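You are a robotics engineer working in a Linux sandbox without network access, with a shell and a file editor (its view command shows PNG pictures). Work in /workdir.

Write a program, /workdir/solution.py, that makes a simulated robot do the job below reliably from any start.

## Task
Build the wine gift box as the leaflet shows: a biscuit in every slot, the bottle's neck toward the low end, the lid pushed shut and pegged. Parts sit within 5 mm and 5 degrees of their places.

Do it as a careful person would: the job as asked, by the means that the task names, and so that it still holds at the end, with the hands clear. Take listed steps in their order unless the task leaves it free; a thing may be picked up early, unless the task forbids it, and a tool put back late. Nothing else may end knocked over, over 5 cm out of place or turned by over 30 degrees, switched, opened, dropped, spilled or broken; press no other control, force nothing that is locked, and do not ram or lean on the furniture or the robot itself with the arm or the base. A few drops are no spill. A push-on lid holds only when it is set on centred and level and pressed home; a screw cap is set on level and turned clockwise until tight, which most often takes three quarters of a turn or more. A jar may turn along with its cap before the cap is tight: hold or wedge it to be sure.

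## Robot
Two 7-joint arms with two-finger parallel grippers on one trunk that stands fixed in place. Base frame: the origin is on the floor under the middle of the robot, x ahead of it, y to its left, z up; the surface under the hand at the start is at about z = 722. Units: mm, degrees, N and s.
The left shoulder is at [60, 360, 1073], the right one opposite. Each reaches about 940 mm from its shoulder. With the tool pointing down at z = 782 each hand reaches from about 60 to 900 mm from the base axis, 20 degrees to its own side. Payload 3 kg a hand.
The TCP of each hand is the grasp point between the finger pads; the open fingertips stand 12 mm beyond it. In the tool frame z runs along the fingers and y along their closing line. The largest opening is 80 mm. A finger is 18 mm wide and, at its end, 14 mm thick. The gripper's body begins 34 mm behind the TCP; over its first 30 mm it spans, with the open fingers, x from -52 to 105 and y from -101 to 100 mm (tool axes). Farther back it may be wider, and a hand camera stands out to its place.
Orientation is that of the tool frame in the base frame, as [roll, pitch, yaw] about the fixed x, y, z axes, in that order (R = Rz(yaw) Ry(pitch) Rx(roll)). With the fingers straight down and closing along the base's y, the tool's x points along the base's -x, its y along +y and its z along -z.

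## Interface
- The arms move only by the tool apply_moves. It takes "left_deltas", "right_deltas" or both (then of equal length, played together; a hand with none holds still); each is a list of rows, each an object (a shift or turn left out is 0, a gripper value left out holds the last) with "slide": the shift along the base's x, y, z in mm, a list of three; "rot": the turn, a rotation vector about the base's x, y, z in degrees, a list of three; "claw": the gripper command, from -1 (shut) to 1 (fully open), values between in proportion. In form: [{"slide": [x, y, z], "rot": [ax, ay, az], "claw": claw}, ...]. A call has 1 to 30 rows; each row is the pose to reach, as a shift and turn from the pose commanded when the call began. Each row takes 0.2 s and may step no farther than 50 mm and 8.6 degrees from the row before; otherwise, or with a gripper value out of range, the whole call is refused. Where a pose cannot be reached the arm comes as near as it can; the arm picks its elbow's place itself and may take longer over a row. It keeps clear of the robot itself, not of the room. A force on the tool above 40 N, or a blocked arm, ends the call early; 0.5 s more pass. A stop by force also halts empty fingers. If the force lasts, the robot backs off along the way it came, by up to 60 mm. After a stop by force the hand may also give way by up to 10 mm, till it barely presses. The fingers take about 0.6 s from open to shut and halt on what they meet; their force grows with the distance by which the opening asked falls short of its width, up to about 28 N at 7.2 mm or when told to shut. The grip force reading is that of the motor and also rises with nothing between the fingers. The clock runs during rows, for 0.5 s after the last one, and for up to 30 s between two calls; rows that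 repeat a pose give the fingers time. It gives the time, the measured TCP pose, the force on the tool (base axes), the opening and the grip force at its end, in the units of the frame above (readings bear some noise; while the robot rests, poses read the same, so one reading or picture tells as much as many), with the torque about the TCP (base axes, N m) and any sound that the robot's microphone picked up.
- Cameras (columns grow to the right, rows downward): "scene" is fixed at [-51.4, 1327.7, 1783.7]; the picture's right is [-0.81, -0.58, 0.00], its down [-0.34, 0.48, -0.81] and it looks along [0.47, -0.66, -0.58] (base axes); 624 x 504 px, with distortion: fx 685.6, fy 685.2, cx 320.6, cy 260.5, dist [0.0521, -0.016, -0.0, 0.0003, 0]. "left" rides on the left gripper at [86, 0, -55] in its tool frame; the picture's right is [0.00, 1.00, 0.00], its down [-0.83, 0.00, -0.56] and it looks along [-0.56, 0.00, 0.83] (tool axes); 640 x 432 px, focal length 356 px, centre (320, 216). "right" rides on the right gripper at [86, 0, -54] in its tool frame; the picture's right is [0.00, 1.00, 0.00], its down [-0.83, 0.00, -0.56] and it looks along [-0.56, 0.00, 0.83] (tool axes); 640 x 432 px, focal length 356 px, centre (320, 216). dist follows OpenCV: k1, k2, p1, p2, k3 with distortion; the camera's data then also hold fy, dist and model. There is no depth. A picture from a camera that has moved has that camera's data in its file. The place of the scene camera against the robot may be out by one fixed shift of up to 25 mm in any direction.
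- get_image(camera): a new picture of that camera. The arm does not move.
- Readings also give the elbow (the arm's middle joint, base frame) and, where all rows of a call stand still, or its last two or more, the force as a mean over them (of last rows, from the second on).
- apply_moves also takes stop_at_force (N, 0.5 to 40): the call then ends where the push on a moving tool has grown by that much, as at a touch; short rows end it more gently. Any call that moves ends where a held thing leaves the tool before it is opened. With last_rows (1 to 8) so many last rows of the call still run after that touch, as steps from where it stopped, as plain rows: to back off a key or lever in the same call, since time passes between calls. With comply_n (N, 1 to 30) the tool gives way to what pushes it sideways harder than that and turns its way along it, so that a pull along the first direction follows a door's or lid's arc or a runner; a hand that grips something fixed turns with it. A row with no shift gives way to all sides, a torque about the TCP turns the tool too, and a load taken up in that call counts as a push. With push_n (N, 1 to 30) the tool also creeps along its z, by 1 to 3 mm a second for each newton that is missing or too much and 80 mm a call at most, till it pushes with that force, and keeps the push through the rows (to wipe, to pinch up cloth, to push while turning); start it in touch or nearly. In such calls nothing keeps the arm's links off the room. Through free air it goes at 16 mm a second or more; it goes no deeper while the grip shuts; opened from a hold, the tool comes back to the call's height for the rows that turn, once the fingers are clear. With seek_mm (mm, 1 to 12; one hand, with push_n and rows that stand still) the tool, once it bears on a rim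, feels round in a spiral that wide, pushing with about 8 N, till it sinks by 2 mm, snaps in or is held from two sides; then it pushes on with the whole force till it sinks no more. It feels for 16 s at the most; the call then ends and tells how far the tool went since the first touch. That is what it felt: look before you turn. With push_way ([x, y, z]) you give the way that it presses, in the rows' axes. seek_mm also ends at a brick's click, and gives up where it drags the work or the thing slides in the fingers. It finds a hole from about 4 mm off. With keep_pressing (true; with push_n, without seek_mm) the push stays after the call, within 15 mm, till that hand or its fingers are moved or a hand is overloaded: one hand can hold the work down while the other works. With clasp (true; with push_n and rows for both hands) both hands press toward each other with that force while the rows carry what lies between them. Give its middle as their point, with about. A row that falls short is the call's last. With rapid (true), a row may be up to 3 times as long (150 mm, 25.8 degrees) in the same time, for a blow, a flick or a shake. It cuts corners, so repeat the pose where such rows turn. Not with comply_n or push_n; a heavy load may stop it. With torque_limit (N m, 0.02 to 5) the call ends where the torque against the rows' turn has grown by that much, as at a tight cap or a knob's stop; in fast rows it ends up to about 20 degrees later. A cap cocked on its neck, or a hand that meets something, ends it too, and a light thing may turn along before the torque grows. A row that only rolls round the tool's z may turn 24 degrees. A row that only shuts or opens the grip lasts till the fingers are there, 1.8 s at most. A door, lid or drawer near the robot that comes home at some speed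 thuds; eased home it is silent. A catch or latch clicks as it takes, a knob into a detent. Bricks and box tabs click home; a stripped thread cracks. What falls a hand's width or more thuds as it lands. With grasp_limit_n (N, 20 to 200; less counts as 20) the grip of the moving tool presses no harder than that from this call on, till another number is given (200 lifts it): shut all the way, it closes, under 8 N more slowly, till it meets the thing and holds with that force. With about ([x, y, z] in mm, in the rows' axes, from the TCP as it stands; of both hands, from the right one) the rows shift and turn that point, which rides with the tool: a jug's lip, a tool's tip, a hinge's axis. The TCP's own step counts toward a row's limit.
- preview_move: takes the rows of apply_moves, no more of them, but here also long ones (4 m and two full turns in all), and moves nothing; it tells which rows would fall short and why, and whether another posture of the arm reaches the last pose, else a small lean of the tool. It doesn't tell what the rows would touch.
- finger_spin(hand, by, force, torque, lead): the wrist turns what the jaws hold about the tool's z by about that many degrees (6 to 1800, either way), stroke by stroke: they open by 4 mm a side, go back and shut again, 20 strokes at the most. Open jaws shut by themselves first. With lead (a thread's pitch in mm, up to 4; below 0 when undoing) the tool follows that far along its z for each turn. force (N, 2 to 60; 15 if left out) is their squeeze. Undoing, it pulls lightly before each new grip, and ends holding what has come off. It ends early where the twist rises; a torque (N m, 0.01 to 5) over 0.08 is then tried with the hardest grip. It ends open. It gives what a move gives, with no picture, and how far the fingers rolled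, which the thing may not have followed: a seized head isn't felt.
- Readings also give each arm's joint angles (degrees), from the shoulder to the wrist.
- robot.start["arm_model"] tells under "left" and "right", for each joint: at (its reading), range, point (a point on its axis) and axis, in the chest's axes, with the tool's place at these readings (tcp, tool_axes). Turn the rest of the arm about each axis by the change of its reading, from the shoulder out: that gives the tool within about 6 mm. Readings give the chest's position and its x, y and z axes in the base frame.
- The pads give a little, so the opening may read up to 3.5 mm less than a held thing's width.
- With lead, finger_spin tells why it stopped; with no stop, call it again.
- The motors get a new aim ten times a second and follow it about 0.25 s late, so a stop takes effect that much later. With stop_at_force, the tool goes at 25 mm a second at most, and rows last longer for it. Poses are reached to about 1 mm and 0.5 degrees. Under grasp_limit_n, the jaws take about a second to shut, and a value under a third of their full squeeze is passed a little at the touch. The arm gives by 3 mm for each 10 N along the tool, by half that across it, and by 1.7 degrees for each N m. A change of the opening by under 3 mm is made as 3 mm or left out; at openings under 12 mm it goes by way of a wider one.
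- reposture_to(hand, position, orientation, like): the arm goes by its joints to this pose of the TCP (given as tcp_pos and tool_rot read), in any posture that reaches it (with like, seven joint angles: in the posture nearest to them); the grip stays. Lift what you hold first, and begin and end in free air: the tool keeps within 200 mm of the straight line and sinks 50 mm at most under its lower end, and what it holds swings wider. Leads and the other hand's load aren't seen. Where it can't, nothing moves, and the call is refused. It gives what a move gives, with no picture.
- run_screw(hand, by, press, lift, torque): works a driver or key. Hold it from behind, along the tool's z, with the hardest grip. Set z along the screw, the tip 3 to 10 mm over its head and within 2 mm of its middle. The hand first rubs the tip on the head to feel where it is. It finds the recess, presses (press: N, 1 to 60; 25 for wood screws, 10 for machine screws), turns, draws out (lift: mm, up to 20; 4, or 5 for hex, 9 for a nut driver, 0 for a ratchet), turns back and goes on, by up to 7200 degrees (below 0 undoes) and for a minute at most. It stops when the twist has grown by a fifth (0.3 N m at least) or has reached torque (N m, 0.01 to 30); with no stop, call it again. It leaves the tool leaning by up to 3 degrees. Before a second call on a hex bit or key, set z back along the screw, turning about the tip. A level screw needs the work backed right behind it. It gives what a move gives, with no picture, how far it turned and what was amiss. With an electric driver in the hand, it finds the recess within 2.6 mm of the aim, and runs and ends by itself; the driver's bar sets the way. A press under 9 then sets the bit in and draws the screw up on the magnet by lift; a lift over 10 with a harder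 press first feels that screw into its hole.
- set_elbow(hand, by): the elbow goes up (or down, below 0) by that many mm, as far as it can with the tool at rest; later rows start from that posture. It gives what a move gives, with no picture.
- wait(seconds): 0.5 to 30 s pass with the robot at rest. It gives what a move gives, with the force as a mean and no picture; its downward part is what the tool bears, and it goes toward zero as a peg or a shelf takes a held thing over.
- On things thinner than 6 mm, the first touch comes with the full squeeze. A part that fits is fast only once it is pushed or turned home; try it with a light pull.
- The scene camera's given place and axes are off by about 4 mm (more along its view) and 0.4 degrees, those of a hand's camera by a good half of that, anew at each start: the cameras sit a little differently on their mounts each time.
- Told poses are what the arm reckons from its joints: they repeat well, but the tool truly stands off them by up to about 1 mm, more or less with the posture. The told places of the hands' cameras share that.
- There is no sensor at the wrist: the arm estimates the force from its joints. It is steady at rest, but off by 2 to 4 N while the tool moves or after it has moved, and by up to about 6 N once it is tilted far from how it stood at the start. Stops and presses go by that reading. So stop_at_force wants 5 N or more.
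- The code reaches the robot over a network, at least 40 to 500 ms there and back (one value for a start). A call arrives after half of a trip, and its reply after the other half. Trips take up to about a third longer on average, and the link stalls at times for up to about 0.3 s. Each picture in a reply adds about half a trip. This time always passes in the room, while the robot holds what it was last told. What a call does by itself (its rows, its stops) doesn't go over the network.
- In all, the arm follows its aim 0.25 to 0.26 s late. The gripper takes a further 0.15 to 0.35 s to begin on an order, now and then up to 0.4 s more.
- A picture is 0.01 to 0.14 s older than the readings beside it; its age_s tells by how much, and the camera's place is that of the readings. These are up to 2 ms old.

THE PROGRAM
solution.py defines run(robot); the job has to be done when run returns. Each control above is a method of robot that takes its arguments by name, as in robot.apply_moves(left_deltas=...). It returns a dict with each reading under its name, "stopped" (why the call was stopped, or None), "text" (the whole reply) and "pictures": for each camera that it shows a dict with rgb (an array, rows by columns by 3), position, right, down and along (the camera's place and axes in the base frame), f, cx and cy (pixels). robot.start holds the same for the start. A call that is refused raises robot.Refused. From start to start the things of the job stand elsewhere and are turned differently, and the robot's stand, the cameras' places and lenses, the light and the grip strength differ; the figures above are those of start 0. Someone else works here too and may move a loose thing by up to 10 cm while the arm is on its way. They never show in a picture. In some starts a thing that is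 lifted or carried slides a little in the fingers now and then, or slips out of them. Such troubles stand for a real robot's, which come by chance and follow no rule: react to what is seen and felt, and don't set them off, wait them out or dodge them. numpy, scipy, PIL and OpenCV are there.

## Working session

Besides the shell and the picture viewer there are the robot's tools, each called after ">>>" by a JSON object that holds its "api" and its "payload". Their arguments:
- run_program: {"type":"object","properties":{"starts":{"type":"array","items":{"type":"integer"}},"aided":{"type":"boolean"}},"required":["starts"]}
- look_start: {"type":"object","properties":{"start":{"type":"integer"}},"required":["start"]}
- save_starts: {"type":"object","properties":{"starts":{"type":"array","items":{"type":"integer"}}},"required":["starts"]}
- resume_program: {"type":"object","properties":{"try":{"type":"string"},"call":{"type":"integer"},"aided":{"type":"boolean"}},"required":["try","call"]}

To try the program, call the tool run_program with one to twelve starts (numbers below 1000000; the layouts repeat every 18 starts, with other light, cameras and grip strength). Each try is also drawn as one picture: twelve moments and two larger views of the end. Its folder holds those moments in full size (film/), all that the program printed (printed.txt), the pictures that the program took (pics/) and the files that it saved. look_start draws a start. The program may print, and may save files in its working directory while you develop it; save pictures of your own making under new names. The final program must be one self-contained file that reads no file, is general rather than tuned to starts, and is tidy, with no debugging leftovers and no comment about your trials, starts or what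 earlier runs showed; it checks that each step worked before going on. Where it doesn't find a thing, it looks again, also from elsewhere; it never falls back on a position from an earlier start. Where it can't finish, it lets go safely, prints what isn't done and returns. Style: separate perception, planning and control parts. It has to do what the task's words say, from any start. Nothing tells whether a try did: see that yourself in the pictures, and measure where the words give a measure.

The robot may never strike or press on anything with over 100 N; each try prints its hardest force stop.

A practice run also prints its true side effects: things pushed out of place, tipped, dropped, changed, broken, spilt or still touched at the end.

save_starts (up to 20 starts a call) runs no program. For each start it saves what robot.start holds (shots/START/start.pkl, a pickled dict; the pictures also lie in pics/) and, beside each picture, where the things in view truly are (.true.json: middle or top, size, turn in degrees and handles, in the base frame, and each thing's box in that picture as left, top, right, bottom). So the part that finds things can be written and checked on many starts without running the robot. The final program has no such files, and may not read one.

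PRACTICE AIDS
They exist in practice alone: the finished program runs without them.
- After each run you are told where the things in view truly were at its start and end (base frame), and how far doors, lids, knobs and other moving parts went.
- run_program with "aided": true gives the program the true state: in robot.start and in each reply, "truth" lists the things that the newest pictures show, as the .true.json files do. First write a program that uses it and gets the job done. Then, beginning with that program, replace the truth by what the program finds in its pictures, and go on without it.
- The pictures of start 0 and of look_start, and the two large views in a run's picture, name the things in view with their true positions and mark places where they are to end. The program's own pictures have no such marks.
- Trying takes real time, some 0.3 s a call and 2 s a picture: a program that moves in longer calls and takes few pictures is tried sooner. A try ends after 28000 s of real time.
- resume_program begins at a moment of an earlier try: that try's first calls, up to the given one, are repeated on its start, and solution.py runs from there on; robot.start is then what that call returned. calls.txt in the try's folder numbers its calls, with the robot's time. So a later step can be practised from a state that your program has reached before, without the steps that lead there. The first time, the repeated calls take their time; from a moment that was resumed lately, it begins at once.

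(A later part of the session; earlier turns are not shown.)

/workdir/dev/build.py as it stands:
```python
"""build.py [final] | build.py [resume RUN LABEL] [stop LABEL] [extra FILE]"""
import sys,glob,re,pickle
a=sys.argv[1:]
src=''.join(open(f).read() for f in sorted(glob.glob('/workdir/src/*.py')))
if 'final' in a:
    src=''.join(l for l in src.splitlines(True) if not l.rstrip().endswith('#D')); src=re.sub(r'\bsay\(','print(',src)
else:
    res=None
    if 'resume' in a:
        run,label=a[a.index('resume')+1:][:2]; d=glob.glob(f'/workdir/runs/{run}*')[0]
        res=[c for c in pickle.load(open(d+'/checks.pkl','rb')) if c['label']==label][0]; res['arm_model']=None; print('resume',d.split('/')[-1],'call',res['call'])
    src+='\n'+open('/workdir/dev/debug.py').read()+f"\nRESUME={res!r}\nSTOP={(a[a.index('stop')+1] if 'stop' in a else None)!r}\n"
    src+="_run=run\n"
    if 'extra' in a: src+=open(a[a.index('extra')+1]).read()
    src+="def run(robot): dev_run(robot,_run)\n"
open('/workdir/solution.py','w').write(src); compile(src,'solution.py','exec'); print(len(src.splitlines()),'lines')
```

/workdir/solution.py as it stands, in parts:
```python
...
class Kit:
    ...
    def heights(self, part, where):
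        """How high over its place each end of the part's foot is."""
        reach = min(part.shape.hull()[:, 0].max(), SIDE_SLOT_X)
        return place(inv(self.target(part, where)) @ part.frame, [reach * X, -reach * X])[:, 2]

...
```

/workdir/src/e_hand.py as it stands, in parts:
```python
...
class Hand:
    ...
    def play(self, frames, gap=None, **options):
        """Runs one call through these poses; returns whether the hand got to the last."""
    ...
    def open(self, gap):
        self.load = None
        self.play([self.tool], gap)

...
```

```bash
cd /workdir && sed -n 960,1480p solution.py
```

```text
        return Group([(part.shape, part.home) for part in self.parts if part is not self.peg], np.eye(4))

    def lay_out(self, board):
        for part in self.parts[:-1]:
            part.frame = board @ part.home

    def joined(self, base):
        """A part and all that is seated on it."""
        return [base] + [part for part in self.order if part.seated and part.seat.base is base]

    def assembly(self, base, firm=False):
        """A part with all that is seated on it as one shape, and the bodies that are left.

        The firm shape of the box leaves out all that can creep along it.
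        """
        members = [base, *self.ends, *self.sides] if firm else self.joined(base)
        shapes = [part.shape.lengthwise() if firm and part in self.sides else part.shape for part in members]
        return Group(zip(shapes, (part.frame for part in members)), base.frame), self.bodies(*members)

    def relocate(self, base, frame):
        change = frame @ inv(base.frame)
        for part in self.joined(base):
            part.frame = change @ part.frame

    def bodies(self, *without):
        return [(part.shape, part.frame) for part in self.parts if part not in without and part.frame is not None]

    def surfaces(self):
        """The heights of the table, the board, and the rack and bottom on it."""
        board = self.board.frame[2, 3]
        return board - BOARD_THICKNESS, board, board + (RACK_HEIGHT + BOTTOM_THICKNESS) / 2

    def ledges(self, part):
        """The heights on the box at which the peg, or a yoke with its foot or its ears, may come to rest."""
        heights = (RIM_Z, GROOVE_Z[0] + 6) if part is self.peg else (RIM_Z, RIM_Z - EAR_Z) if part in self.yokes else ()
        return [self.bottom.frame[2, 3] + height for height in heights if self.sides[0].seated]

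    def resembles(self, views, part, shape, frame):
        """Whether the colours at this pose suit the part. Only those of the yokes stand out enough to tell."""
        return part not in self.yokes or looks_walnut(views, shape, frame, self.bodies(part))

    def resting_poses(self, views, part, whole, shape, middle):
        """The likely poses round a point of a part that looks like the whole and rests on this shape."""
        others, hull = self.bodies(*self.joined(part)), shape.hull()
        for z in (*self.surfaces(), self.board.frame[2, 3] + HOLDER_HEIGHT - 2, *self.ledges(part)):
            guesses = candidates(views, whole, np.r_[middle[:2], z + shape.foot], 140, 2.5, 150)
            for guess in islice((guess for guess in guesses if self.resembles(views, part, shape, guess)), 20):
                if headroom(place(guess, hull), others, -2.5) > -4 and headroom(place(guess, hull), others, 0) < 20:
                    yield guess

    def walls(self, x, z):
        """The points of the far and the near side's inner faces at this place along the box, in the box's frame."""
        return [place(inv(self.bottom.frame) @ side.frame, (x * side.seat.frame[0, 0], 7.5, z)) for side in self.sides]

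    def target(self, part, where, rise=0.0):
        """The part's pose at a height over its place; between the sides it is centred on them as they stand."""
        frame = moved(where.frame, rise * Z)
        if where is part.seat and part in (*self.ends, *self.yokes):
            far, near = self.walls(frame[0, 3], np.clip(rise + EAR_Z, 0, RIM_Z))
            frame[1, 3] = (far[1] + near[1]) / 2
            if part in self.yokes:
                frame = pose((far[0] + near[0]) / 2, *frame[1:3, 3], yaw=np.degrees(np.arctan2(*(far - near)[1::-1])))
        return where.base.frame @ frame

    def misfit(self, part, where):
        """The shift and turn by which a part is off its place."""
        goal = self.target(part, where)
        return offset(goal, part.alike(part.frame, goal))

    def in_place(self, part, where):
        shift, turn = np.split(self.misfit(part, where), 2)
        return norm(shift) < where.tolerance and norm(turn[:2] if part is self.peg else turn) < 4.5

    def heights(self, part, where):
        """How high over its place each end of the part's foot is."""
        reach = min(part.shape.hull()[:, 0].max(), SIDE_SLOT_X)
        return place(inv(self.target(part, where)) @ part.frame, [reach * X, -reach * X])[:, 2]

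    def settle(self, part, where):
        """Notes that a part is in its place. Once seated, only a side has room to stand elsewhere along the box."""
        part.seated = where is part.seat
        free = (part in self.sides, 0, 0, 0, 0, 0) if part.seated else (1, 1, 0, 0, 0, 1)
        part.frame = self.target(part, where) @ nudge(self.misfit(part, where) * free)

    def flush(self, way):
        """Notes that the sides, with the yokes in them, stand out no longer at the tall end (-1) or the low end (1)."""
        for side, wall in zip(self.sides, self.walls(0, 0)):
            side.frame = moved(side.frame, -way * max(way * wall[0], 0) * self.bottom.frame[:3, 0])
        for yoke in self.yokes:
            if yoke.seated:
                self.settle(yoke, yoke.seat)

    def shelf(self, part, resting):
        """Where a part that was taken from a resting pose is set down for the time being."""
        frame = inv(self.board.frame) @ resting
        if part in self.plates:
            rows = [pose(-45, y, -BOARD_THICKNESS, yaw=180 * round(heading(frame) / 180)) for y in SHELF_ROWS]
            taken = place(inv(self.board.frame), [other[:3, 3] for _, other in self.bodies(part)])
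            frame = max(rows, key=lambda row: (np.abs(taken - row[:3, 3])[:, :2] > (165, 45)).any(1).all())
        elif part is self.peg:
            frame = pose(-130, 10, part.shape.foot, yaw=heading(frame))
        return Place(self.board, frame, watched=False, tolerance=15)

    def perches(self, part):
        """Places on top of the sides where a fallen part can be stood up: only so high can the hand lie level."""
        height = RIM_Z + part.stances[0].shape.foot
        return [Place(side, pose(x, -1, height, yaw=yaw) @ inv(part.stance.upright), watched=False)
                for side, x, yaw in product(self.sides, (-40, 40, -122, 122), (0, 90, 180, 270))]

    def grips(self, arm, part, places, *without):
        """The grips with which the hand touches nothing else, here or at one of the places, the best first.

        Each comes with its place and with the part's pose, named so that the grip is the same at the place.
        The last ones are off the best spot, or leave it to the sense of touch whether there is room.
        """
        taking, leaving = hand_shape(part.opening).hull(), hand_shape(part.letting_go).hull()
        bodies, turns, margin = self.bodies(part, *without), part.stance.turns, -0.5 if part is self.bottle else 1.5
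        slacks, flips = (0,) if part.fallen else (0, 3), (0, 180) if len(turns) == 1 else (0,)
        options = product((0 * Z, *part.stance.leeway), slacks, LEANS, part.stance.grips, turns, flips)
        for shift, slack, lean, square, turn, flip in options:
            grip = leaned(square @ pose(yaw=flip), lean, 10 if part.fallen else 5) @ pose(*shift)
            if is_free(arm, moved(part.frame @ pose(yaw=turn) @ grip, slack * Z), taking, bodies, 1.5):
                for where, spin in product(places, turns):
                    goal = moved(where.base.frame @ where.frame, (where.release + slack) * Z)
                    if is_free(arm, goal @ pose(yaw=spin) @ grip, leaving, bodies, margin):
                        yield where, part.frame @ pose(yaw=turn - spin), pose(yaw=spin) @ grip

    def hindrances(self, arm, part, where):
        """The loose parts that have to be set aside, and can be, before the hand has room to take this part there."""
        places = self.perches(part) if part.fallen else [where]
        if any(self.grips(arm, part, places)):
            return []
        loose = [other for other in self.plates if other is not part and not other.seated]
        needed, margin = place(moved(part.frame, 3 * Z), part.shape.hull(3)), 40
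        for _, frame, grip in islice(self.grips(arm, part, places, *loose), 1):
            frames = [frame] if part.fallen else [frame, self.target(part, where, where.release)]
            needed, margin = np.concatenate([place(one @ grip, hand_shape(part.opening).hull()) for one in frames]), 2
        return [other for other in loose if headroom(needed, [(other.shape, other.frame)], margin) < 0.8
                and any(self.grips("left", other, [self.shelf(other, other.frame)]))]

    def drags(self, part):
        """The poses and shifts that draw a fallen part under the fingertips till it lies flat and can be taken."""
        others, perches = self.bodies(part), self.perches(part)
        outline, hand = part.shape.hull(3), hand_shape(2).hull()
        flat = at_height(levelled(part.frame), place(part.frame, outline)[:, 2].min() + part.shape.foot)
        spots = place(part.frame, [np.r_[(low + high)[:2] / 2, high[2]] for _, low, high in part.shape.blocks])
        for length, bearing in product((12, 20, 30, 45, 60), range(0, 360, 30)):
            shift = length * flat[:3, :3] @ pose(yaw=bearing)[:3, 0]
            passed = [moved(part.frame, share * shift) for share in np.arange(length, 0, -6) / length]
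            goal = moved(flat, shift)
            reached = (replace(part, frame=moved(goal, 2 * way)) for way in (X, -X, Y, -Y))
            if (offset(self.board.frame, goal)[0] > -BOARD_HALF_WIDTH       # the table's edge is near on that side
                    and all(headroom(place(frame, outline), others, 0) > -2.5 for frame in (goal, *passed))
                    and all(any(self.grips("left", drawn, perches, part)) for drawn in reached)):
                for lean, spot, yaw in product(LEANS[:5], spots[::-1], (0, -30, 30, -60, 60, -90, 90, -135, -180)):
                    tool = leaned(tool_pose(*(spot + 12 * Z), yaw), lean, 0)
                    if all(is_free("left", frame, hand, others, 1.5) for frame in (tool, moved(tool, shift))):
                        yield tool, shift

    def peg_in_the_way(self):
        """Whether the peg stands so near the bottom that it hinders the work or is shut in by the finished box."""
        finished = deepcopy(self)
        finished.bottom.frame = moved(self.bottom.frame, self.pull())
        finished.parts = [finished.board, *finished.sides, finished.peg]
        for side in finished.sides:
            side.frame = finished.target(side, side.seat)
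        beside = np.abs(place(inv(self.bottom.frame), self.peg.frame[:3, 3])[:2]) - (HALF_LENGTH, HALF_WIDTH)
        return beside.max() < 50 or not any(finished.grips("left", finished.peg, [finished.peg.seat]))

    def pull(self):
        """The shift that brings the bottom up to the biscuit rack, where the arm reaches all its slots."""
        return self.board.frame[:3, 0] * (52.5 - place(inv(self.board.frame), self.bottom.frame[:3, 3])[0])


# ======================================================================================
# Control: one hand
# ======================================================================================

ROW_TIME, ROWS_PER_CALL = 0.2, 30
LAG_NOISE = np.array([0.8, 0.8, 1.2, 0.25, 0.25, 0.25])
ALONG_PADS = np.array([1, 0, 1, 0, 1, 0])       # the shifts and the turn that a part can make between the pads


class Trouble(Exception):
    """The job cannot go on."""


class Mishap(Trouble):
    """A step went wrong in a way that another try may mend."""


class Hand:
    """Moves one hand. It keeps the pose that it has commanded, tool, and the one that the arm reports, actual."""

    def __init__(self, robot, name):
        self.robot, self.name = robot, name
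        self.load = None            # the part in the fingers
        self.hold = np.eye(4)       # its pose in the tool's frame
        self.taken_from = None      # its pose before that
        self.reading = robot.start
        self.tool = self.actual
        self.mount = inv(self.tool) @ camera_pose(robot.start["pictures"][name])

    def note(self, reply):
        self.reading = {**self.reading, **reply}
        if self.load:
            self.load.frame = self.actual @ self.hold

    @property
    def actual(self):
        return pose(*self.reading[self.name + "_tcp_pos"], *self.reading[self.name + "_tool_rot"])

    @property
    def eased(self):
        """The commanded pose, shifted as far as the hand is held off it."""
        lag = difference(self.tool, self.actual)[:3]
        return moved(self.tool, lag - np.clip(lag, -0.6, 0.6))

    @property
    def gap(self):
        return self.reading[self.name + "_finger_gap"]

    def hull(self, gap=0.0):
        """Points on the hand and on its load, in the tool's frame."""
        points = hand_shape(max(gap, self.gap)).hull()
        return np.r_[points, place(self.hold, self.load.shape.hull())] if self.load else points

    def rows(self, frames):
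        rows, turn = [], np.zeros(3)
        for frame in frames:
            shift, rot = np.split(difference(self.tool, frame), 2)
            turn = min((rot, rot - 360 * unit(rot)), key=lambda option: norm(option - turn))
            rows.append({"slide": shift.tolist(), "rot": turn.tolist()})
        return rows

    def reaches(self, goals):
        """Whether the arm can follow these poses, with a little to spare."""
        rows = self.rows([moved(goal, 4 * X) for goal in goals])
        return "fall short" not in self.robot.preview_move(**{self.name + "_deltas": rows})["text"]

    def play(self, frames, gap=None, **options):
        """Runs one call through these poses; returns whether the hand got to the last."""
        rows = self.rows(frames)
        if gap is not None:
            rows[0]["claw"] = float(np.clip(gap / 40 - 1, -1, 1))
        self.note(self.robot.apply_moves(**{self.name + "_deltas": rows}, **options))
        text, step = self.reading["text"], difference(self.tool, frames[-1])
        arrived = not self.reading["stopped"] and "out of reach" not in text
        if arrived:
            self.tool = frames[-1]
        elif "row's line" in text and norm(step[3:]) < 0.5:
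            way = unit(step[:3])
            self.tool = moved(self.tool, way * (difference(self.tool, self.actual)[:3] @ way))
        else:
            self.tool = self.actual
        if self.load and self.gap < max(0.4 * self.load.width, self.load.width - 6):
            part, self.load = self.load, None
            part.frame = levelled(part.frame)
            raise Mishap(f"the {part.name} slipped out of the fingers")
        return arrived

    def follow(self, goals, speed=200.0, turn=40.0, rest=0, gap=None, **options):
        """Moves through the poses on straight lines; returns whether the hand got to the last."""
        path = [self.tool]
        for goal in goals:
            start = path[-1]
            step = difference(start, goal)
            count = int(np.ceil(max(norm(step[:3]) / speed, norm(step[3:]) / turn, 1e-3) / ROW_TIME))
            paces = np.r_[0.3, 0.7, np.ones(count - 2), 0.7, 0.3] if count > 2 else np.ones(count)
            path += [moved(start, share * step) for share in np.cumsum(paces) / paces.sum()]
        path += path[-1:] * rest
        return all(self.play(path[first:first + ROWS_PER_CALL], gap if first == 1 else None, **options)
                   for first in range(1, len(path), ROWS_PER_CALL))

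    def move(self, *goals, **options):
        """Moves through free air."""
        if not self.follow(goals, **options):
            raise Mishap(f"the {self.name} hand was stopped: {self.reading['stopped'] or 'out of reach'}")
        lag = difference(self.tool, self.actual)
        self.tool = moved(self.tool, lag - np.clip(lag, -LAG_NOISE, LAG_NOISE))

    def rise(self, height, speed=70.0):
        self.move(moved(self.tool, height * Z), speed=speed, rest=1)

    def touch(self, goal, speed, force, via=()):
        """Moves slowly till the force is met; returns how far the hand stays short of the goal."""
        way = unit(difference(self.tool, goal)[:3])
        self.follow([*via, goal], speed=speed, turn=8.0, stop_at_force=force)
        return difference(self.actual, goal)[:3] @ way

    def steer(self, point, goal):
        """Shifts the hand till, by the readings, a point that rides with the tool is at the goal."""
        for _ in range(4):
            miss = goal - place(self.actual, point)
            if norm(miss) < 0.45:
                break
            self.move(moved(self.tool, miss), speed=20, rest=2)

    def open(self, gap):
        self.load = None
        self.play([self.tool], gap)

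    def close_on(self, part, grip):
        """Shuts the fingers, which centre a part between their pads; returns whether they hold it."""
        any(self.play([self.tool], 0.0) for _ in range(3))
        self.play([self.tool] * 2)
        if -3.6 <= self.gap - part.width <= 1.5 and self.gap > 0.45 * part.width:
            self.load, self.taken_from = part, part.frame
            self.hold = nudge(offset(self.actual, part.frame @ grip) * ALONG_PADS) @ inv(grip)
        return self.load is part

    def picture(self):
        self.note(self.robot.get_image(camera=self.name))
        return self.reading["pictures"][self.name]


# ======================================================================================
# Control: both arms, and looking with their cameras
# ======================================================================================

RESTS = {"left": tool_pose(480, 420, 1000), "right": tool_pose(480, -300, 1000, yaw=30)}
OVERVIEWS = [tool_pose(x, y, 1030, lean=12) for x, y in ((640, 450), (640, 30), (640, 240), (590, -110), (640, 680))]
MOUTH_VIEWS = [tool_pose(55, 0, 140, 0, -10), tool_pose(90, -50, 140, 90, -10)]     # in the box's frame
END_VIEWS = [tool_pose(114, 0, 135, 180), tool_pose(150, -10, 135, 125)]
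CALIBRATION_VIEWS = [(0, 70, 230), (0, 56, 170), (0, 35, 200), (45, 60, 190), (85, 60, 190), (85, 80, 200),
                     (-45, 60, 190), (-90, 40, 200), (-90, 65, 190), (-150, 75, 220)]


class Arms:
    """Moves the hands over the kit and keeps what is known of the kit up to date."""

    def __init__(self, robot):
        self.left, self.right = Hand(robot, "left"), Hand(robot, "right")
        self.kit = Kit()

    def path(self, hand, start, goal, gap=0.0):
        clearance = hand.load.clearance if hand.load else 14.0
        return route(hand.hull(gap), start, goal, self.kit.bodies(hand.load), clearance)

    def travel(self, hand, goal, gap=None):
        pace = dict(speed=hand.load.pace, turn=25) if hand.load else {}
        hand.move(*self.path(hand, hand.tool, goal, gap or 0.0), gap=gap, rest=2, **pace)

    def retire(self, hand):
        if norm(difference(hand.tool, RESTS[hand.name])) > 10:
            self.travel(hand, RESTS[hand.name])

    def face(self, hand, target, bearing, elevation, distance):
        """Turns a camera on a point; returns whether the arm reaches so far."""
        goal = viewpoint(hand.mount, target, bearing, elevation, distance)
        goal = moved(goal, Z * max(0, 15 - headroom(place(goal, hand.hull(80)), self.kit.bodies(hand.load), 10)))
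        if not (within_reach(hand.name, goal) and hand.reaches(self.path(hand, hand.tool, goal))):
            return False
        self.travel(hand, goal, gap=None if hand.load else 80)
        return True

    def look(self, hand):
        picture = hand.picture()
        hands = [(hand_shape(each.gap, margin=2), each.actual) for each in (self.left, self.right)]
        return View(picture, hand.actual, hand.mount, hands)

    def look_round(self, target, distance):
        """Pictures of a point by the left camera, from one side after another."""
        bearing = np.degrees(np.arctan2(*(target - SHOULDERS["left"])[1::-1]))
        for turn, elevations in ((0, (65, 45)), (50, (60, 45)), (-50, (60, 45)), (90, (75,)), (-90, (75,))):
            if any(self.face(self.left, target, bearing + turn, elevation, distance) for elevation in elevations):
                yield self.look(self.left)

    def survey(self):
        """Finds the board, the bottom and the peg, and calibrates the left camera on the bottom."""
        kit, hand = self.kit, self.left
        self.retire(self.right)
        views, delivered = [], kit.as_delivered()
        for goal in OVERVIEWS:
            hand.move(at_height(hand.tool, max(hand.tool[2, 3], 1000)), goal, rest=2)
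            views.append(self.look(hand))
            if len(views) > 1:
                middle = np.array([650, 150, TABLE_Z + BOARD_THICKNESS])
                guesses = candidates(views, delivered, middle, 400, 5, 2, tops_only=True)
                fit = best_fit(views, delivered, guesses, (10, 10, 10, 0, 0, 2))
                if fit.good(0.45, 200):
                    break
        else:
            raise Trouble("the parts board was not found")
        kit.lay_out(fit.frame)
        if not self.refit(kit.bottom, views, (8, 8, 6, 0, 0, 3)):
            self.find(kit.bottom)
        views += self.calibrate()
        for view in views:
            view.mount = hand.mount
        bottom = kit.bottom.frame
        kit.lay_out(fit_shape(views, delivered, fit.frame, (10, 10, 10, 0, 0, 1)).frame)
        kit.bottom.frame = bottom
        self.find_peg(views)
        self.calibrate_right()

    def calibrate(self):
        bottom, hand = self.kit.bottom, self.left
        middle = bottom.frame[:3, 3] - 20 * X
        views = [self.look(hand) for angles in CALIBRATION_VIEWS if self.face(hand, middle, *angles)]
        for spread in ((10, 10, 10, 0.6, 0.6, 2), (2, 2, 2, 0.3, 0.3, 0.5)):
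            fits = [fit_shape([view], BOTTOM, bottom.frame, spread, self.kit.bodies(bottom)) for view in views]
            fits = [fit for fit in fits if fit.good(0.6, 30)]
            if len(fits) < 5:
                raise Trouble("the bottom was not seen well enough")
            hand.mount, bottom.frame = calibrate(hand.mount, fits)
            for view in views:
                view.mount = hand.mount
        return views

    def calibrate_right(self):
        """Finds the right camera's mount from a picture of the bottom."""
        hand, bottom = self.right, self.kit.bottom
        self.retire(self.left)
        for bearing, elevation in ((55, 45), (35, 55), (75, 45)):
            if self.face(hand, bottom.frame[:3, 3], bearing, elevation, 260):
                view = self.look(hand)
                if self.register(view, bottom, 10):
                    hand.mount = view.mount
                    return self.retire(hand)
        raise Trouble("the right camera does not see the bottom")

    def refit(self, part, views, spread, support=0.45, firm=False):
        """Fits a part, with all that is seated on it, near where it is thought to be; returns whether it is there."""
        whole, others = self.kit.assembly(part, firm)
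        fit = fit_shape(views, whole, part.frame, spread, others)
        if fit.good(support):
            self.kit.relocate(part, fit.frame)
        return fit.good(support)

    def recognise(self, base, view):
        """Fits the bottom or the board to one view, farther off as well if it is not seen clearly near by."""
        near, far = (5, 5, 1.5, 0, 0, 2), (25, 25, 1.5, 0, 0, 6)
        return any(self.refit(base, [view], *terms) for terms in ((near, 0.6), (far, 0.6), (near, 0.45)))

    def refit_sides(self, views, along=3.0):
        for side in self.kit.sides:
            self.refit(side, views, (along, 1, 0.5, 1.5, 0.2, 0.5))

    def register(self, view, base, spread, firm=False):
        """Corrects a view's camera so that it sees the base where that is thought to be."""
        whole, others = self.kit.assembly(base, firm)
        fit = fit_shape([view], whole, base.frame, (spread, spread, spread, 0.6, 0.6, 0.6), others)
        if fit.good(0.4, 25):
            view.mount = inv(view.tool) @ base.frame @ inv(fit.frame) @ view.camera
        return fit.good(0.4, 25)

    def search(self, views, part, middle, hints):
        """For each of a part's stances its best fit round a point, or at one of the hinted poses."""
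        kit = self.kit
        whole, others = kit.assembly(part)
        if part in kit.biscuits:
            surfaces = [*kit.surfaces(), *(hint[2, 3] - BISCUIT.foot for hint in hints)]
            known = [other.frame for other in kit.biscuits if other is not part]
            return biscuit_fits(views, middle, surfaces, known, others)

        def best(shape, guesses, spread):
            fits = [fit_shape(views, shape, guess, spread, others) for guess in guesses]
            likely = [fit for fit in fits if kit.resembles(views, part, shape, fit.frame)]
            return max(likely, key=merit, default=Fit(part.frame))

        resting = kit.resting_poses(views, part, whole, part.shape, middle)
        leaning = [hint @ pose(roll=roll) for hint in hints for roll in (0, -11, 11)]
        fits = [max(best(whole, resting, (4, 4, 4, 3, 2, 4)), best(whole, leaning, (6, 6, 4, 6, 3, 3)), key=merit)]
        for flat in (stance.shape for stance in part.stances[1:]):
            lying = best(flat, kit.resting_poses(views, part, flat, flat, middle), (4, 4, 5, 14, 8, 4))
            propped = [moved(lying.frame, rise * Z) @ pose(roll=roll) for rise in (0, 8) for roll in (-20, 20, 40)]
            fits.append(max(lying, best(flat, propped, (4, 6, 6, 12, 6, 4)), key=merit))
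        return fits

    def find(self, part, hints=()):
        """Looks for a part that is not where it was thought to be: round there, and then round each hinted pose."""
        kit, hints = self.kit, [part.frame, *hints]
        self.retire(self.right)
        if part is kit.peg:
            return self.find_peg([], hints)
        part.fallen = False
        for middle in (hint[:3, 3] for hint in hints):
            views = []
            for view in self.look_round(np.r_[middle[:2], kit.surfaces()[2]], 290):
                views.append(view)
                fits = self.search(views, part, middle, hints) if len(views) > 1 else [Fit(part.frame)]
                fit = max(fits, key=merit)
                if fit.good(0.6, 16) or fit.good(0.35 if part is kit.bottom else 0.5, 150):
                    part.fallen = fit is not fits[0]
                    return kit.relocate(part, part.alike(fit.frame, part.frame))
        raise Trouble(f"the {part.name} was not found")

    def red_places(self, views):
        """The points where these views, and then new overviews, show something of the peg's colour."""
        kit, hand = self.kit, self.left
        for goal in [None, *OVERVIEWS]:
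            if goal is not None:
                self.travel(hand, goal, gap=80)
                views = [self.look(hand)]
            spots = [spot for view in views for spot in red_spots(view, kit.board.frame[2, 3] + PEG_HEAD)
                     if not view.hidden(spot[None], [(BOTTLE, kit.bottle.frame)])[0]]
            while spots:
                spot = max(spots, key=lambda one: sum(norm(one - other) < 20 for other in spots))
                yield np.median([other for other in spots if norm(spot - other) < 20], axis=0)
                spots = [other for other in spots if norm(spot - other) >= 20]

    def find_peg(self, views, hints=()):
        """Looks for the peg under each hinted pose and then wherever its colour shows; measures it from near by."""
        kit, peg = self.kit, self.kit.peg
        others, points = kit.bodies(peg), [hint[:3, 3] for hint in hints]
        under = [point - headroom(point[None], others, 0) * Z for point in points]
        surfaces = [*kit.surfaces(), *kit.ledges(peg), *(point[2] for point in (*points, *under))]
        for middle in chain(under, self.red_places(views)):
            standing, lying = peg_fits(list(islice(self.look_round(middle, 170), 2)), middle, surfaces, others)
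            fit = max(standing, lying, key=merit)
            if fit.good(0.55, 12):
                peg.frame, peg.fallen = fit.frame, fit is lying
                return
        raise Trouble("the peg was not found")

    def see_box(self, tools):
        """Measures the box and its sides from these poses of the left hand, in the box's frame; returns the views."""
        kit, hand = self.kit, self.left
        goals, views = [kit.bottom.frame @ tool for tool in tools], []
        for goal in sorted(goals, key=lambda tool: norm(difference(hand.tool, tool))):
```

```bash
cd /workdir && sed -n '1480,1543p;1614,1747p;1795,2033p' solution.py
```

```text
        for goal in sorted(goals, key=lambda tool: norm(difference(hand.tool, tool))):
            self.travel(hand, goal, gap=80)
            views.append(self.look(hand))
        (whole, others), near = kit.assembly(kit.bottom), (6, 5, 1.5, 0, 0, 2)
        along = [kit.bottom.frame @ pose(x) for x in range(-40, 41, 20)]
        dragged = best_fit(views, whole, along, (12, *near[1:]), others)
        if dragged.good() and merit(dragged) > 1.25 * merit(fit_shape(views, whole, kit.bottom.frame, near, others)):
            kit.relocate(kit.bottom, dragged.frame)
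        if not self.refit(kit.bottom, views, near, firm=True):
            self.find(kit.bottom)
        views = [view for view in views if self.register(view, kit.bottom, 2, firm=True)]
        self.refit_sides(views, along=6)
        return views

    def see_lid(self):
        """Measures the lid at the mouth of its grooves, or part of the way in."""
        kit, lid = self.kit, self.kit.lid
        views, tilted = self.see_box(MOUTH_VIEWS), [lid.frame @ pose(pitch=pitch) for pitch in (0, -4, 4, -8)]
        fit = track(views, LID, lid.frame, (5, 5, 5, 1, 1.5, 1.5), tilted, (12, 6, 10, 1, 3, 2), kit.bodies(lid),
                    pose(-LID_HALF_LENGTH, 0, 6))
        if not fit.good(0.45):
            raise Mishap("the lid is not seen")
        lid.frame = fit.frame

    def see_shut_lid(self):
        """Measures how far the lid stands out over the low end."""
        kit, lid = self.kit, self.kit.lid
        views = self.see_box(END_VIEWS)
        lid.frame = kit.target(lid, lid.seat) @ pose(kit.misfit(lid, lid.seat)[0])
        if not self.refit(lid, views, (20, 1.5, 0.3, 0, 0, 0.4), 0.35):
            self.see_lid()

    def brace(self, way):
        """Pushes the sides flush with the open left fingers, at the tall end (-1) or the low end (1), and stays."""
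        kit, hand = self.kit, self.left
        flush = kit.bottom.frame @ tool_pose(way * (HALF_LENGTH + 9.3), 0, 72, 90 + 90 * way)
        beside = flush @ pose(12)
        self.travel(hand, moved(beside, 40 * Z), gap=80)
        if hand.touch(beside, 25, 12) < 3 and hand.touch(flush, 12, 12) < 1.5:
            kit.flush(way)

    def unbrace(self):
        self.left.move(self.left.tool @ pose(6), moved(self.left.tool @ pose(6), 45 * Z), speed=50)


# ======================================================================================
# Control: fitting a held part
# ======================================================================================

HOVER, PAST_GATE = 5.0, 5.0
EAR_SLIDE = [(-2.5, 1.7, 6), (0.7, 1.7, 6), (2.5, -1.7, 6), (4, 0.3, 5), (7, 0, 0)]     # depth, shift aside, tilt
DODGES = [(0, 0), *((0.27 * np.sqrt(k) * np.cos(2.4 * k), 0.27 * np.sqrt(k) * np.sin(2.4 * k)) for k in range(24))]


class Insertion:
    """Takes the part in a hand to its place and lowers it in, past each rim or slot, measuring as it goes."""

    def __init__(self, arms, hand, where):
        self.arms, self.kit, self.hand, self.part, self.where = arms, arms.kit, hand, hand.load, where
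        self.anchor = None      # the base's pose, as seen from over the place
        self.watched = False    # whether the right camera looks on
        self.sight = None       # that camera's pose in the base's frame
        self.smooth = True      # whether the part went all the way down

    def sight_along(self):
        """Measures how a long part is turned about the tool's axis, which the hand's own camera sees best."""
        hand, part, pads = self.hand, self.part, inv(self.hand.hold)
        view = self.arms.look(hand)
        fit = fit_shape([view], part.shape, part.frame, (0, 1, 0, 0, 0, 0.8), self.kit.bodies(part), pads)
        if fit.good(0.4):
            hand.hold = pose(yaw=np.clip(offset(hand.actual, fit.frame @ pads)[5], -0.5, 0.5)) @ hand.hold

    def pass_gate(self, gate):
        """Tries the measured aim and then small dodges round it; from the last gate the part goes on down."""
        for dodge in DODGES:
            self.aim(gate + HOVER, dodge)
            if self.lowest() > gate - PAST_GATE:
                raise Mishap(f"the {self.part.name} has slid too far in the fingers")
            if self.gets_past(gate, dodge) and (gate != self.where.gates[-1] or self.gets_home(dodge)):
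                return
        raise Mishap(f"the {self.part.name} does not go in")

    def shift_to(self, goal):
        """Goes up first, or down last and by feel."""
        hand = self.hand
        sinking = hand.tool[2, 3] > goal[2, 3] + 1.5
        level = (hand.tool if sinking else goal)[2, 3]
        hand.move(at_height(hand.tool, level), at_height(goal, level), speed=30, turn=15, rest=1)
        if sinking:
            hand.touch(goal, 25, 8)

    def aim(self, rise, dodge):
        self.shift_to(self.tool_at(rise, dodge))
        for _ in range(3):
            self.watch()
            miss = difference(self.hand.tool, self.tool_at(rise, dodge))
            self.shift_to(self.tool_at(rise, dodge))
            if norm(miss) < 3:
                break

    def gets_past(self, gate, dodge):
        """A part that is caught either stops the hand or turns between the fingers."""
        if self.part in self.kit.yokes and gate < RIM_Z:
            short = self.slide_ears_in(gate, dodge)
        else:
            short = self.hand.touch(self.tool_at(gate - PAST_GATE, dodge), 12, 8)
        if short < 2.5 and self.watched:
            self.watch()
        through = short < 2.5 and self.kit.heights(self.part, self.where).max() < gate - 2
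        return through

    def slide_ears_in(self, gate, dodge):
        """Dips one edge of a yoke's ears into the grooves and slides it along till the other edge drops in, too."""
        def tool_at(depth, aside, tilt):
            ears = self.kit.target(self.part, self.where, gate - depth) @ pose(dodge[0], dodge[1] + aside, EAR_Z, tilt)
            return ears @ pose(z=-EAR_Z) @ inv(self.hand.hold)

        self.hand.move(tool_at(*EAR_SLIDE[0]), speed=20, turn=12, rest=1)
        *via, goal = (tool_at(*stage) for stage in EAR_SLIDE[1:])
        return self.hand.touch(goal, 4, 13, via)

    def gets_home(self, dodge):
        goal = self.tool_at(self.lowest() or -1.5, np.add(dodge, (0, self.where.snug)))
        short = self.hand.touch(goal, 15, 8)
        self.smooth = short < 4.5
        return self.smooth or not self.watched

    def press_down(self):
        """Presses the shut fingers on the higher horn of a yoke that has jammed in its grooves."""
        kit, hand = self.kit, self.hand
        horn = 35 * np.sign(np.subtract(*kit.heights(self.part, self.where)))
        goal = kit.target(self.part, self.where) @ tool_pose(horn, 0, LOWEST_IN_BOX)
        goal = min((goal, goal @ pose(yaw=180)), key=lambda tool: norm(difference(hand.tool, tool)))
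        hand.move(at_height(goal, hand.tool[2, 3]), speed=60, gap=0, rest=3)
        hand.touch(goal, 25, 10)
        hand.rise(50 + self.where.release)
        hand.open(self.part.letting_go)

    def see_base(self):
        """Measures what the part is put on; returns the pictures, the right camera's last."""
        arms, base = self.arms, self.where.base
        views = [arms.look(arms.left)]
        self.kit.relocate(base, self.anchor)
        if not self.blind and not arms.refit(base, views, (1.5, 1.5, 0.5, 0, 0, 0.5), 0.6):
            arms.refit(base, views, (5, 5, 1.5, 0, 0, 2), 0.7)
            self.anchor = base.frame
        if self.watched:
            view = arms.look(arms.right)
            if self.sight is not None:
                view.mount = inv(view.tool) @ base.frame @ self.sight
            if (self.sight is not None and arms.register(view, base, 1.2)) or arms.register(view, base, 3.5):
                self.sight = inv(base.frame) @ view.camera
                views.append(view)
        return views

    def watch(self):
        """Measures the held part against its place. Between the pads it may slide and turn, but not move aside."""
        kit, hand, part, base = self.kit, self.hand, self.part, self.where.base
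        views, others, pads = self.see_base(), kit.bodies(part), inv(hand.hold)
        if part in (*kit.ends, *kit.yokes):
            self.arms.refit_sides(views)
        if len(views) == 1:
            fit = fit_shape(views, part.shape, part.frame, (1.5, 0, 1, 0, 0.5, 0), others, pads)
        else:
            pitches = () if part is kit.peg else (0, -8, 8, -16, 16)    # too little of it shows for a wide search
            turned = [hand.actual @ pose(pitch=pitch) @ hand.hold for pitch in pitches]
            fit = track(views, part.shape, part.frame, (3, 0, 3, 0, 4, 0), turned, (12, 0, 14, 0, 5, 0), others, pads)
        if fit.good(0.4):
            part.frame, hand.hold = fit.frame, inv(hand.actual) @ fit.frame
        fit = fit_shape(views[1:], part.shape, part.frame, (1.5, 1, 1.5, 0, 0, 0), others, inv(hand.hold))
        if fit.good(0.6):
            aside = offset(hand.actual, fit.frame @ inv(hand.hold))[1]
            kit.relocate(base, moved(base.frame, -aside * hand.actual[:3, 1]))

    def see_result(self):
        """Measures where the part has come to rest; returns whether it is seen there."""
        kit, part = self.kit, self.part
        views = self.see_base() if self.where.gates else [self.arms.look(self.hand)]
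        goal = kit.target(part, self.where)
        spread = np.array([4, 3, 4, 2, 2, 2 * (part is not kit.peg)])
        jammed = [goal @ pose(z=9, pitch=pitch) for pitch in (-5, 0, 5) if part in kit.yokes]
        fit = track(views, part.shape, goal, 0.4 * spread, [goal, *jammed], 1.5 * spread, kit.bodies(part))
        part.frame = fit.frame if fit.good(0.4, 6) else goal
        return fit.good(0.4, 6)


class LidFeed:
    """Feeds the lid in the right hand into the sides' grooves, while the left hand backs the sides."""

    def __init__(self, arms, hand, where):
        self.arms, self.kit, self.hand, self.where = arms, arms.kit, hand, where

    def lid_at(self, depth, dodge=(0, 0)):
        """The lid's pose with its front edge this far past the sides' ends."""
        far, near = self.kit.walls(HALF_LENGTH, GROOVE_Z[0])
        x = max(far[0], near[0]) + LID_HALF_LENGTH - depth
        return self.kit.bottom.frame @ pose(x, (far[1] + near[1]) / 2 + dodge[0], GROOVE_Z[0] + 0.6 + dodge[1])

            rest = offset(lid.frame, self.lid_at(depth))[0]
            if abs(rest) < 3:
                break
            hand.touch(moved(hand.eased, np.clip(rest, -27, 27) * self.kit.bottom.frame[:3, 0]), 25, 12)
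        return abs(offset(lid.frame, self.lid_at(depth))[0])


# ======================================================================================
# Control: the job
# ======================================================================================

class Job(Arms):
    def usable_grips(self, hand, part, places):
        """The clear grips with which the arm can take a part to one of the places, the best first."""
        for where, frame, grip in islice(self.kit.grips(hand.name, part, places), 80):
            taking, leaving = frame @ grip, self.kit.target(part, where, where.release) @ grip
            above = [moved(tool, 100 * Z) for tool in (taking, leaving)]
            if hand.reaches([*crossing(hand.tool, above[0])[1:], taking, *crossing(*above), leaving]):
                yield where, frame, grip

    def line_up(self, hand, part, grip):
        """Measures a part from just above its grip; returns whether it is there."""
        for _ in range(3):
            guess = part.frame
            self.travel(hand, guess @ pose(z=35) @ grip, gap=part.opening)
            view = self.look(hand)
            hand.mount = view.mount = centred_on_fingers(view, hand.gap)
            spread = (5, 5, 1.5, 0, 0, 0 if part.shape is PEG else 3)
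            if not (self.refit(part, [view], spread) or self.refit(part, [view.tinted()], spread, 0.6)):
                return False
            if norm(offset(guess, part.frame)) < 3.5:
                break
        return True

    def grasp(self, hand, part, grip):
        """Shuts the fingers on a part; returns whether they hold it."""
        goal, up = part.frame @ grip, part.frame[:3, 2]
        hand.move(moved(goal, 16 * up), speed=80)
        there = hand.touch(goal, 25, 12) < 2
        if there and part.fallen:
            hand.touch(moved(goal, -3 * up), 10, 8)
            hand.move(at_height(hand.tool, hand.actual[2, 3]), speed=20, rest=1)
        if there and hand.close_on(part, grip):
            return True
        hand.open(part.opening)
        hand.move(moved(goal, 40 * up), speed=60)
        return False

    def pick(self, hand, part, places):
        """Takes a part up with a grip that suits one of the places; returns that place."""
        self.retire(self.right if hand is self.left else self.left)
        choice = next(self.usable_grips(hand, part, places), None)
        if choice is None:
            raise Mishap(f"there is no way to take the {part.name}")
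        where, part.frame, grip = choice
        if not (self.line_up(hand, part, grip) and self.grasp(hand, part, grip)):
            raise Mishap(f"the {part.name} is not where it was thought to be")
        part.seated = False
        hand.rise(25, speed=45)
        return where

    def stand_up(self, hand, part):
        """Stands a fallen part on top of a side, from where it can be taken as usual."""
        Insertion(self, hand, self.pick(hand, part, self.kit.perches(part))).set_down()
        part.frame = part.frame @ part.stance.upright
        self.find(part)
        if part.fallen:
            raise Mishap(f"the {part.name} has fallen over again")

    def empty(self, hand):
        """Sets down what a hand still holds, and lifts it clear."""
        if hand.load:
            Insertion(self, hand, self.kit.shelf(hand.load, hand.taken_from)).set_down()
        else:
            hand.rise(30)

    def put(self, part, where, hand=None, fitting=Insertion):
        """Takes a part to a place. After a mishap it is looked for, and taken again from where it has come to be."""
        kit, hand = self.kit, hand or self.left
        resting = part.frame
        for attempt in range(8):
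            try:
                if attempt:
                    self.empty(hand)
                    if part in kit.biscuits:
                        self.pull_bottom()
                    self.find(part, [resting, kit.target(part, where)])
                    self.make_room(hand, part, where)
                    resting = part.frame
                if part.fallen:
                    self.stand_up(hand, part)
                    resting = part.frame
                if kit.in_place(part, where) or fitting(self, hand, self.pick(hand, part, [where])).run():
                    return kit.settle(part, where)
                print(f"Trying again: the {part.name} is not seen in its place.")
            except Mishap as mishap:
                print(f"Trying again: {mishap}.")
        raise Trouble(f"the {part.name} could not be put in its place")

    def set_aside(self, part):
        self.put(part, self.kit.shelf(part, part.frame))

    def make_room(self, hand, part, where):
        """Sets aside what keeps the hand from a part, or else moves the part itself to where the hand has room."""
        kit = self.kit
        for other in kit.hindrances(hand.name, part, where):
            self.set_aside(other)
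            self.find(part)
        if part.fallen:
            if not any(self.usable_grips(hand, part, kit.perches(part))):
                self.draw_clear(hand, part)
        elif not (part in kit.biscuits or kit.in_place(part, where) or any(self.usable_grips(hand, part, [where]))):
            self.lift_clear(hand, part)

    def lift_clear(self, hand, part):
        """Takes a part to a free place, with a grip that would not do for its own."""
        shelf = self.kit.shelf(part, part.frame if part in self.kit.plates else self.kit.board.frame @ part.home)
        Insertion(self, hand, self.pick(hand, part, [shelf])).set_down()
        self.find(part)

    def draw_clear(self, hand, part):
        """Presses the shut fingers on a fallen part and draws it to where there is room for them beside it."""
        for tool, shift in islice(self.kit.drags(part), 1):
            self.travel(hand, moved(tool, 20 * Z), gap=2)
            hand.touch(moved(tool, -4 * Z), 12, 7)
            pressing = at_height(hand.tool, hand.actual[2, 3] - 1.2)
            hand.follow([pressing, moved(pressing, shift)], speed=12, stop_at_force=15)
            hand.rise(30)
            self.find(part)

    def clear_the_way(self):
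        """Puts the peg in its holder if it hinders, and sets the near side down where it leaves room for the hand."""
        kit = self.kit
        if kit.peg_in_the_way():
            self.put(kit.peg, kit.peg_holder)
        self.set_aside(kit.sides[1])

    def pull_bottom(self):
        """Draws the loose bottom near with the open fingers behind its far edge."""
        kit, hand, bottom = self.kit, self.left, self.kit.bottom
        hook = tool_pose(-12, HALF_WIDTH + 15, 3, 90, -15)
        for _ in range(3):
            if norm(kit.pull()) < 3:
                return
            self.travel(hand, moved(bottom.frame @ hook, 40 * Z), gap=80)
            if self.recognise(bottom, self.look(hand)):
                start, pull = bottom.frame @ hook, kit.pull()
                hand.move(moved(start, 15 * Z), speed=80)
                if hand.touch(start, 25, 12) < 3:
                    hand.touch(moved(start, pull + 6.5 * unit(pull)), 20, 15)
                    kit.relocate(bottom, moved(bottom.frame, pull))
                hand.move(moved(hand.tool, -5 * unit(pull)), moved(hand.tool, 50 * Z - 5 * unit(pull)), speed=80)
            self.face(hand, bottom.frame[:3, 3], 0, 60, 200)
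            if not self.recognise(bottom, self.look(hand)):
                self.find(bottom)

    def square_sides(self):
        """Pushes sides that have crept along the box back flush with the bottom; returns whether any had."""
        crept = np.array([wall[0] for wall in self.kit.walls(0, 0)])
        ways = [way for way in (-1, 1) if (way * crept).max() > 3]
        for way in ways:
            self.brace(way)
            self.unbrace()
        return bool(ways)

    def fill(self, part):
        """Puts a part between the sides."""
        self.square_sides()
        self.put(part, part.seat)

    def shut_lid(self):
        """Takes the started lid by its handle with the left hand, which reaches farther, and pushes it home."""
        kit, hand, lid = self.kit, self.left, self.kit.lid
        for attempt in range(5):
            out = kit.misfit(lid, lid.seat)[0]
            if abs(out) < 0.6 + 0.25 * attempt:
                return kit.settle(lid, lid.seat)
            grips = (leaned(tool_pose(22, 0, 21, 180), lean) for lean in (0, 12, 25))
            grip = next((one for one in grips if hand.reaches(self.path(hand, hand.tool, lid.frame @ one))), None)
            if grip is None:
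                break
            self.travel(hand, moved(lid.frame @ grip, 35 * Z), gap=lid.opening)
            if self.grasp(hand, lid, grip):
                with suppress(Mishap):
                    hand.touch(moved(hand.tool, -out * kit.bottom.frame[:3, 0]), 25, 12)
                hand.open(lid.opening)
                hand.rise(40)
            self.see_shut_lid()
            if attempt == 0 and self.square_sides():
                self.see_shut_lid()
        raise Trouble("the lid does not shut")

    def inspect(self):
        """Checks that the parts which show from above are still in their places on the finished box."""
        kit = self.kit
        views = list(islice(self.look_round(kit.lid.frame[:3, 3], 290), 3))
        for part in (*kit.sides, kit.ends[0], kit.lid, kit.peg):
            spread = (5, 3, 2, 1, 1, 0 if part is kit.peg else 1)
            if not (self.refit(part, views, spread, 0.3) and kit.in_place(part, part.seat)):
                raise Trouble(f"the {part.name} is not seen in its place on the finished box")

    def steps(self):
        kit = self.kit
        return [("survey", self.survey), ("clear", self.clear_the_way), ("pull", self.pull_bottom),
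                *((part.name, partial(self.put, part, part.seat)) for part in (*kit.biscuits, *kit.sides)),
                *((part.name, partial(self.fill, part)) for part in (*kit.ends, *kit.yokes, kit.bottle)),
                ("start lid", partial(self.put, kit.lid, kit.lid_started, self.right, LidFeed)),
                ("shut lid", self.shut_lid), ("peg", partial(self.put, kit.peg, kit.peg.seat)),
                ("last check", self.inspect)]

    def perform(self, step):
        """Does a step, anew if a hand is stopped on the way."""
        for _ in range(2):
            try:
                return step()
            except Mishap as mishap:
                print(f"Trying again: {mishap}.")
                self.stand_clear()
        step()

    def stand_clear(self):
        for hand in (self.left, self.right):
            with suppress(Trouble, hand.robot.Refused):
                if hand.load:
                    self.empty(hand)
                self.retire(hand)


def run(robot):
    job = Job(robot)
    steps = job.steps()
    try:
        while steps:
            job.perform(steps[0][1])
            del steps[0]
        print("The box is built.")
    except (Trouble, robot.Refused) as trouble:
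        print(f"Stopped: {trouble}. Not done: {', '.join(name for name, _ in steps)}.")
    job.stand_clear()
```

```bash
cd /workdir && for r in 023 024 025 026 027 028 029 030 031 036 038 039 048 057; do for d in runs/${r}_start*; do [ -f $d/printed.txt ] || continue; s=$(grep -a -o "the [a-z 0-9]* slipped" $d/printed.txt | sed 's/the //;s/ slipped//' | tr '\n' ','); e=$(grep -a -E "built|Stopped" $d/printed.txt | cut -c1-80 | tail -1); [ -n "$s" ] && echo "$(basename $d): $s -> $e"; done; done; ls -d runs/0{36,38,39,48,57}_start* | wc -l
```

```text
023_start21: biscuit 1, -> Stopped: the peg could not be put in its place. Not done: peg.
025_start29: far side, -> Stopped: the bottom was not found. Not done: bottle, start_lid, shut_lid, peg.
025_start33: far side,low end, -> The box is built.
025_start36: low end, -> The box is built.
026_start38: near side,far side,near side,tall end, -> Stopped: the tall end was not found. Not done: tall_end, low_end, body_yoke, nec
026_start39: bottle,lid, -> Stopped: there is no way to take the lid. Not done: start_lid, shut_lid, peg.
026_start40: near side, -> Stopped: the near side could not be put in its place. Not done: clear, pull, bis
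026_start41: biscuit 1,biscuit 2, -> Stopped: there is no way to take the biscuit 2. Not done: biscuit_2, biscuit_3, 
026_start42: biscuit 1, -> Stopped: there is no way to take the biscuit 1. Not done: biscuit_1, biscuit_2, 
026_start43: tall end, -> Stopped: there is no way to take the bottle. Not done: bottle, start_lid, shut_l
026_start44: bottle,lid, -> Stopped: the lid was not found. Not done: start_lid, shut_lid, peg.
026_start45: tall end,low end,body yoke,neck yoke,bottle,lid, -> Stopped: there is no way to take the lid. Not done: start_lid, shut_lid, peg.
026_start46: near side, -> Stopped: there is no way to take the near side. Not done: clear, pull, biscuit_1
026_start47: tall end,low end,body yoke,neck yoke,bottle,lid, -> Stopped: there is no way to take the lid. Not done: start_lid, shut_lid, peg.
026_start48: tall end,low end, -> Stopped: there is no way to take the low end. Not done: low_end, body_yoke, neck
026_start49: bottle, -> Stopped: there is no way to take the bottle. Not done: bottle, start_lid, shut_l
028_start50: biscuit 1, -> Stopped: the biscuit 1 could not be put in its place. Not done: biscuit_1, biscu
028_start51: biscuit 1, -> Stopped: the biscuit 1 could not be put in its place. Not done: biscuit_1, biscu
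028_start52: biscuit 1, -> Stopped: the biscuit 1 could not be put in its place. Not done: biscuit_1, biscu
028_start53: biscuit 1,biscuit 2, -> Stopped: the biscuit 2 could not be put in its place. Not done: biscuit_2, biscu
028_start54: biscuit 1,biscuit 2,biscuit 3,biscuit 4,biscuit 5,biscuit 6, -> 
028_start55: biscuit 1,biscuit 2,biscuit 3,biscuit 4, -> Stopped: the biscuit 5 could not be put in its place. Not done: biscuit_5, biscu
029_start56: biscuit 1,biscuit 2,biscuit 3,biscuit 4,biscuit 5,biscuit 6, -> 
029_start57: biscuit 1,biscuit 2,biscuit 3,biscuit 4,biscuit 5, -> Stopped: the biscuit 5 could not be put in its place. Not done: biscuit_5, biscu
029_start58: biscuit 1,biscuit 2, -> Stopped: the biscuit 2 could not be put in its place. Not done: biscuit_2, biscu
029_start59: biscuit 1,biscuit 2,biscuit 2, -> Stopped: the biscuit 2 could not be put in its place. Not done: biscuit_2, biscu
029_start60: biscuit 1,biscuit 2,biscuit 3,biscuit 4,biscuit 5,biscuit 6, -> 
029_start61: biscuit 1,biscuit 2,biscuit 3,biscuit 4,biscuit 5, -> Stopped: the biscuit 5 could not be put in its place. Not done: biscuit_5, biscu
030_start62: near side,biscuit 6,tall end,bottle,peg, -> The box is built.
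030_start63: neck yoke,lid,lid,peg, -> The box is built.
030_start64: far side,body yoke,lid,peg, -> The box is built.
030_start65: low end,neck yoke,bottle,peg, -> The box is built.
030_start66: neck yoke,neck yoke,lid,peg, -> The box is built.
030_start67: near side,tall end,bottle,peg, -> The box is built.
030_start68: near side, -> Stopped: the near side was not found. Not done: near_side, tall_end, low_end, bo
030_start69: biscuit 3,far side,body yoke,lid,peg, -> The box is built.
030_start70: near side, -> Stopped: the near side could not be put in its place. Not done: clear, pull, bis
031_start71: biscuit 4,neck yoke, -> Stopped: the low end is not seen in its place on the finished box. Not done: las
031_start74: biscuit 5, -> Stopped: the low end is not seen in its place on the finished box. Not done: las
031_start77: low end,body yoke,body yoke, -> Stopped: the low end is not seen in its place on the finished box. Not done: las
031_start79: biscuit 3, -> Stopped: the biscuit 3 could not be put in its place. Not done: biscuit_3, biscu
036_start106: low end, -> The box is built.
036_start108: lid, -> The box is built.
036_start109: biscuit 6,neck yoke, -> Stopped: the neck yoke could not be put in its place. Not done: neck yoke, bottl
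036_start111: near side, -> The box is built.
038_start83: biscuit 6, -> The box is built.
038_start86: body yoke,neck yoke, -> The box is built.
039_start114: far side, -> Stopped: the far side was not found. Not done: far side, near side, tall end, lo
039_start115: body yoke, -> Stopped: the body yoke could not be put in its place. Not done: body yoke, neck 
039_start118: far side, -> The box is built.
039_start121: low end, -> The box is built.
048_start126: bottle, -> The box is built.
048_start130: tall end, -> Stopped: the tall end could not be put in its place. Not done: tall end, low end
057_start141: neck yoke, -> The box is built.
057_start142: biscuit 4, -> The box is built.
057_start144: biscuit 4, -> The box is built.
057_start145: near side,near side, -> The box is built.
60
```

```bash
cd /workdir && grep -n -B1 -A3 "through = " src/g_fitting.py; grep -n -B2 -A3 "any(self.play" src/e_hand.py
```

```text
136-            self.watch()
137:        through = short < 2.5 and self.kit.heights(self.part, self.where).max() < gate - 2
138-        log("   attempt", self.part.name.replace(" ", "_"), gate, int(through), *at.round(2), round(short, 1), *(self.kit.heights(self.part, self.where) - gate).round(1), *np.round(dodge, 2), *np.round([(lambda f, n: f[1] - n[1])(*self.kit.walls(self.where.frame[0, 3], 90))] if self.kit.sides[1].seated else [0], 2))  #D
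139-        return through
140-
130-    def close_on(self, part, grip):
131-        """Shuts the fingers, which centre a part between their pads; returns whether they hold it."""
132:        any(self.play([self.tool], 0.0) for _ in range(3))
133-        self.play([self.tool] * 2)
134-        if -3.6 <= self.gap - part.width <= 1.5 and self.gap > 0.45 * part.width:
135-            self.load, self.taken_from = part, part.frame
```

```bash
cd /workdir && python3 - <<'EOF'
p='src/g_fitting.py'; L=open(p).read().split('\n')
i=[k for k,l in enumerate(L) if l.strip().startswith('through = ')][0]
L[i:i+3]=["        return short < 2.5 and self.kit.heights(self.part, self.where).max() < gate - 2"]
open(p,'w').write('\n'.join(L))
p='src/e_hand.py'; s=open(p).read()
s=s.replace("        any(self.play([self.tool], 0.0) for _ in range(3))\n","        for _ in range(3):\n            if self.play([self.tool], 0.0):\n                break\n")
open(p,'w').write(s)
EOF
python3 dev/build.py final && diff old/final_057.py solution.py; python3 -c "import solution" && cp solution.py old/final_058.py
```

```text
2034 lines
1264c1264,1266
<         any(self.play([self.tool], 0.0) for _ in range(3))
---
>         for _ in range(3):
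>             if self.play([self.tool], 0.0):
>                 break
1658,1659c1660
<         through = short < 2.5 and self.kit.heights(self.part, self.where).max() < gate - 2
<         return through
---
>         return short < 2.5 and self.kit.heights(self.part, self.where).max() < gate - 2
```

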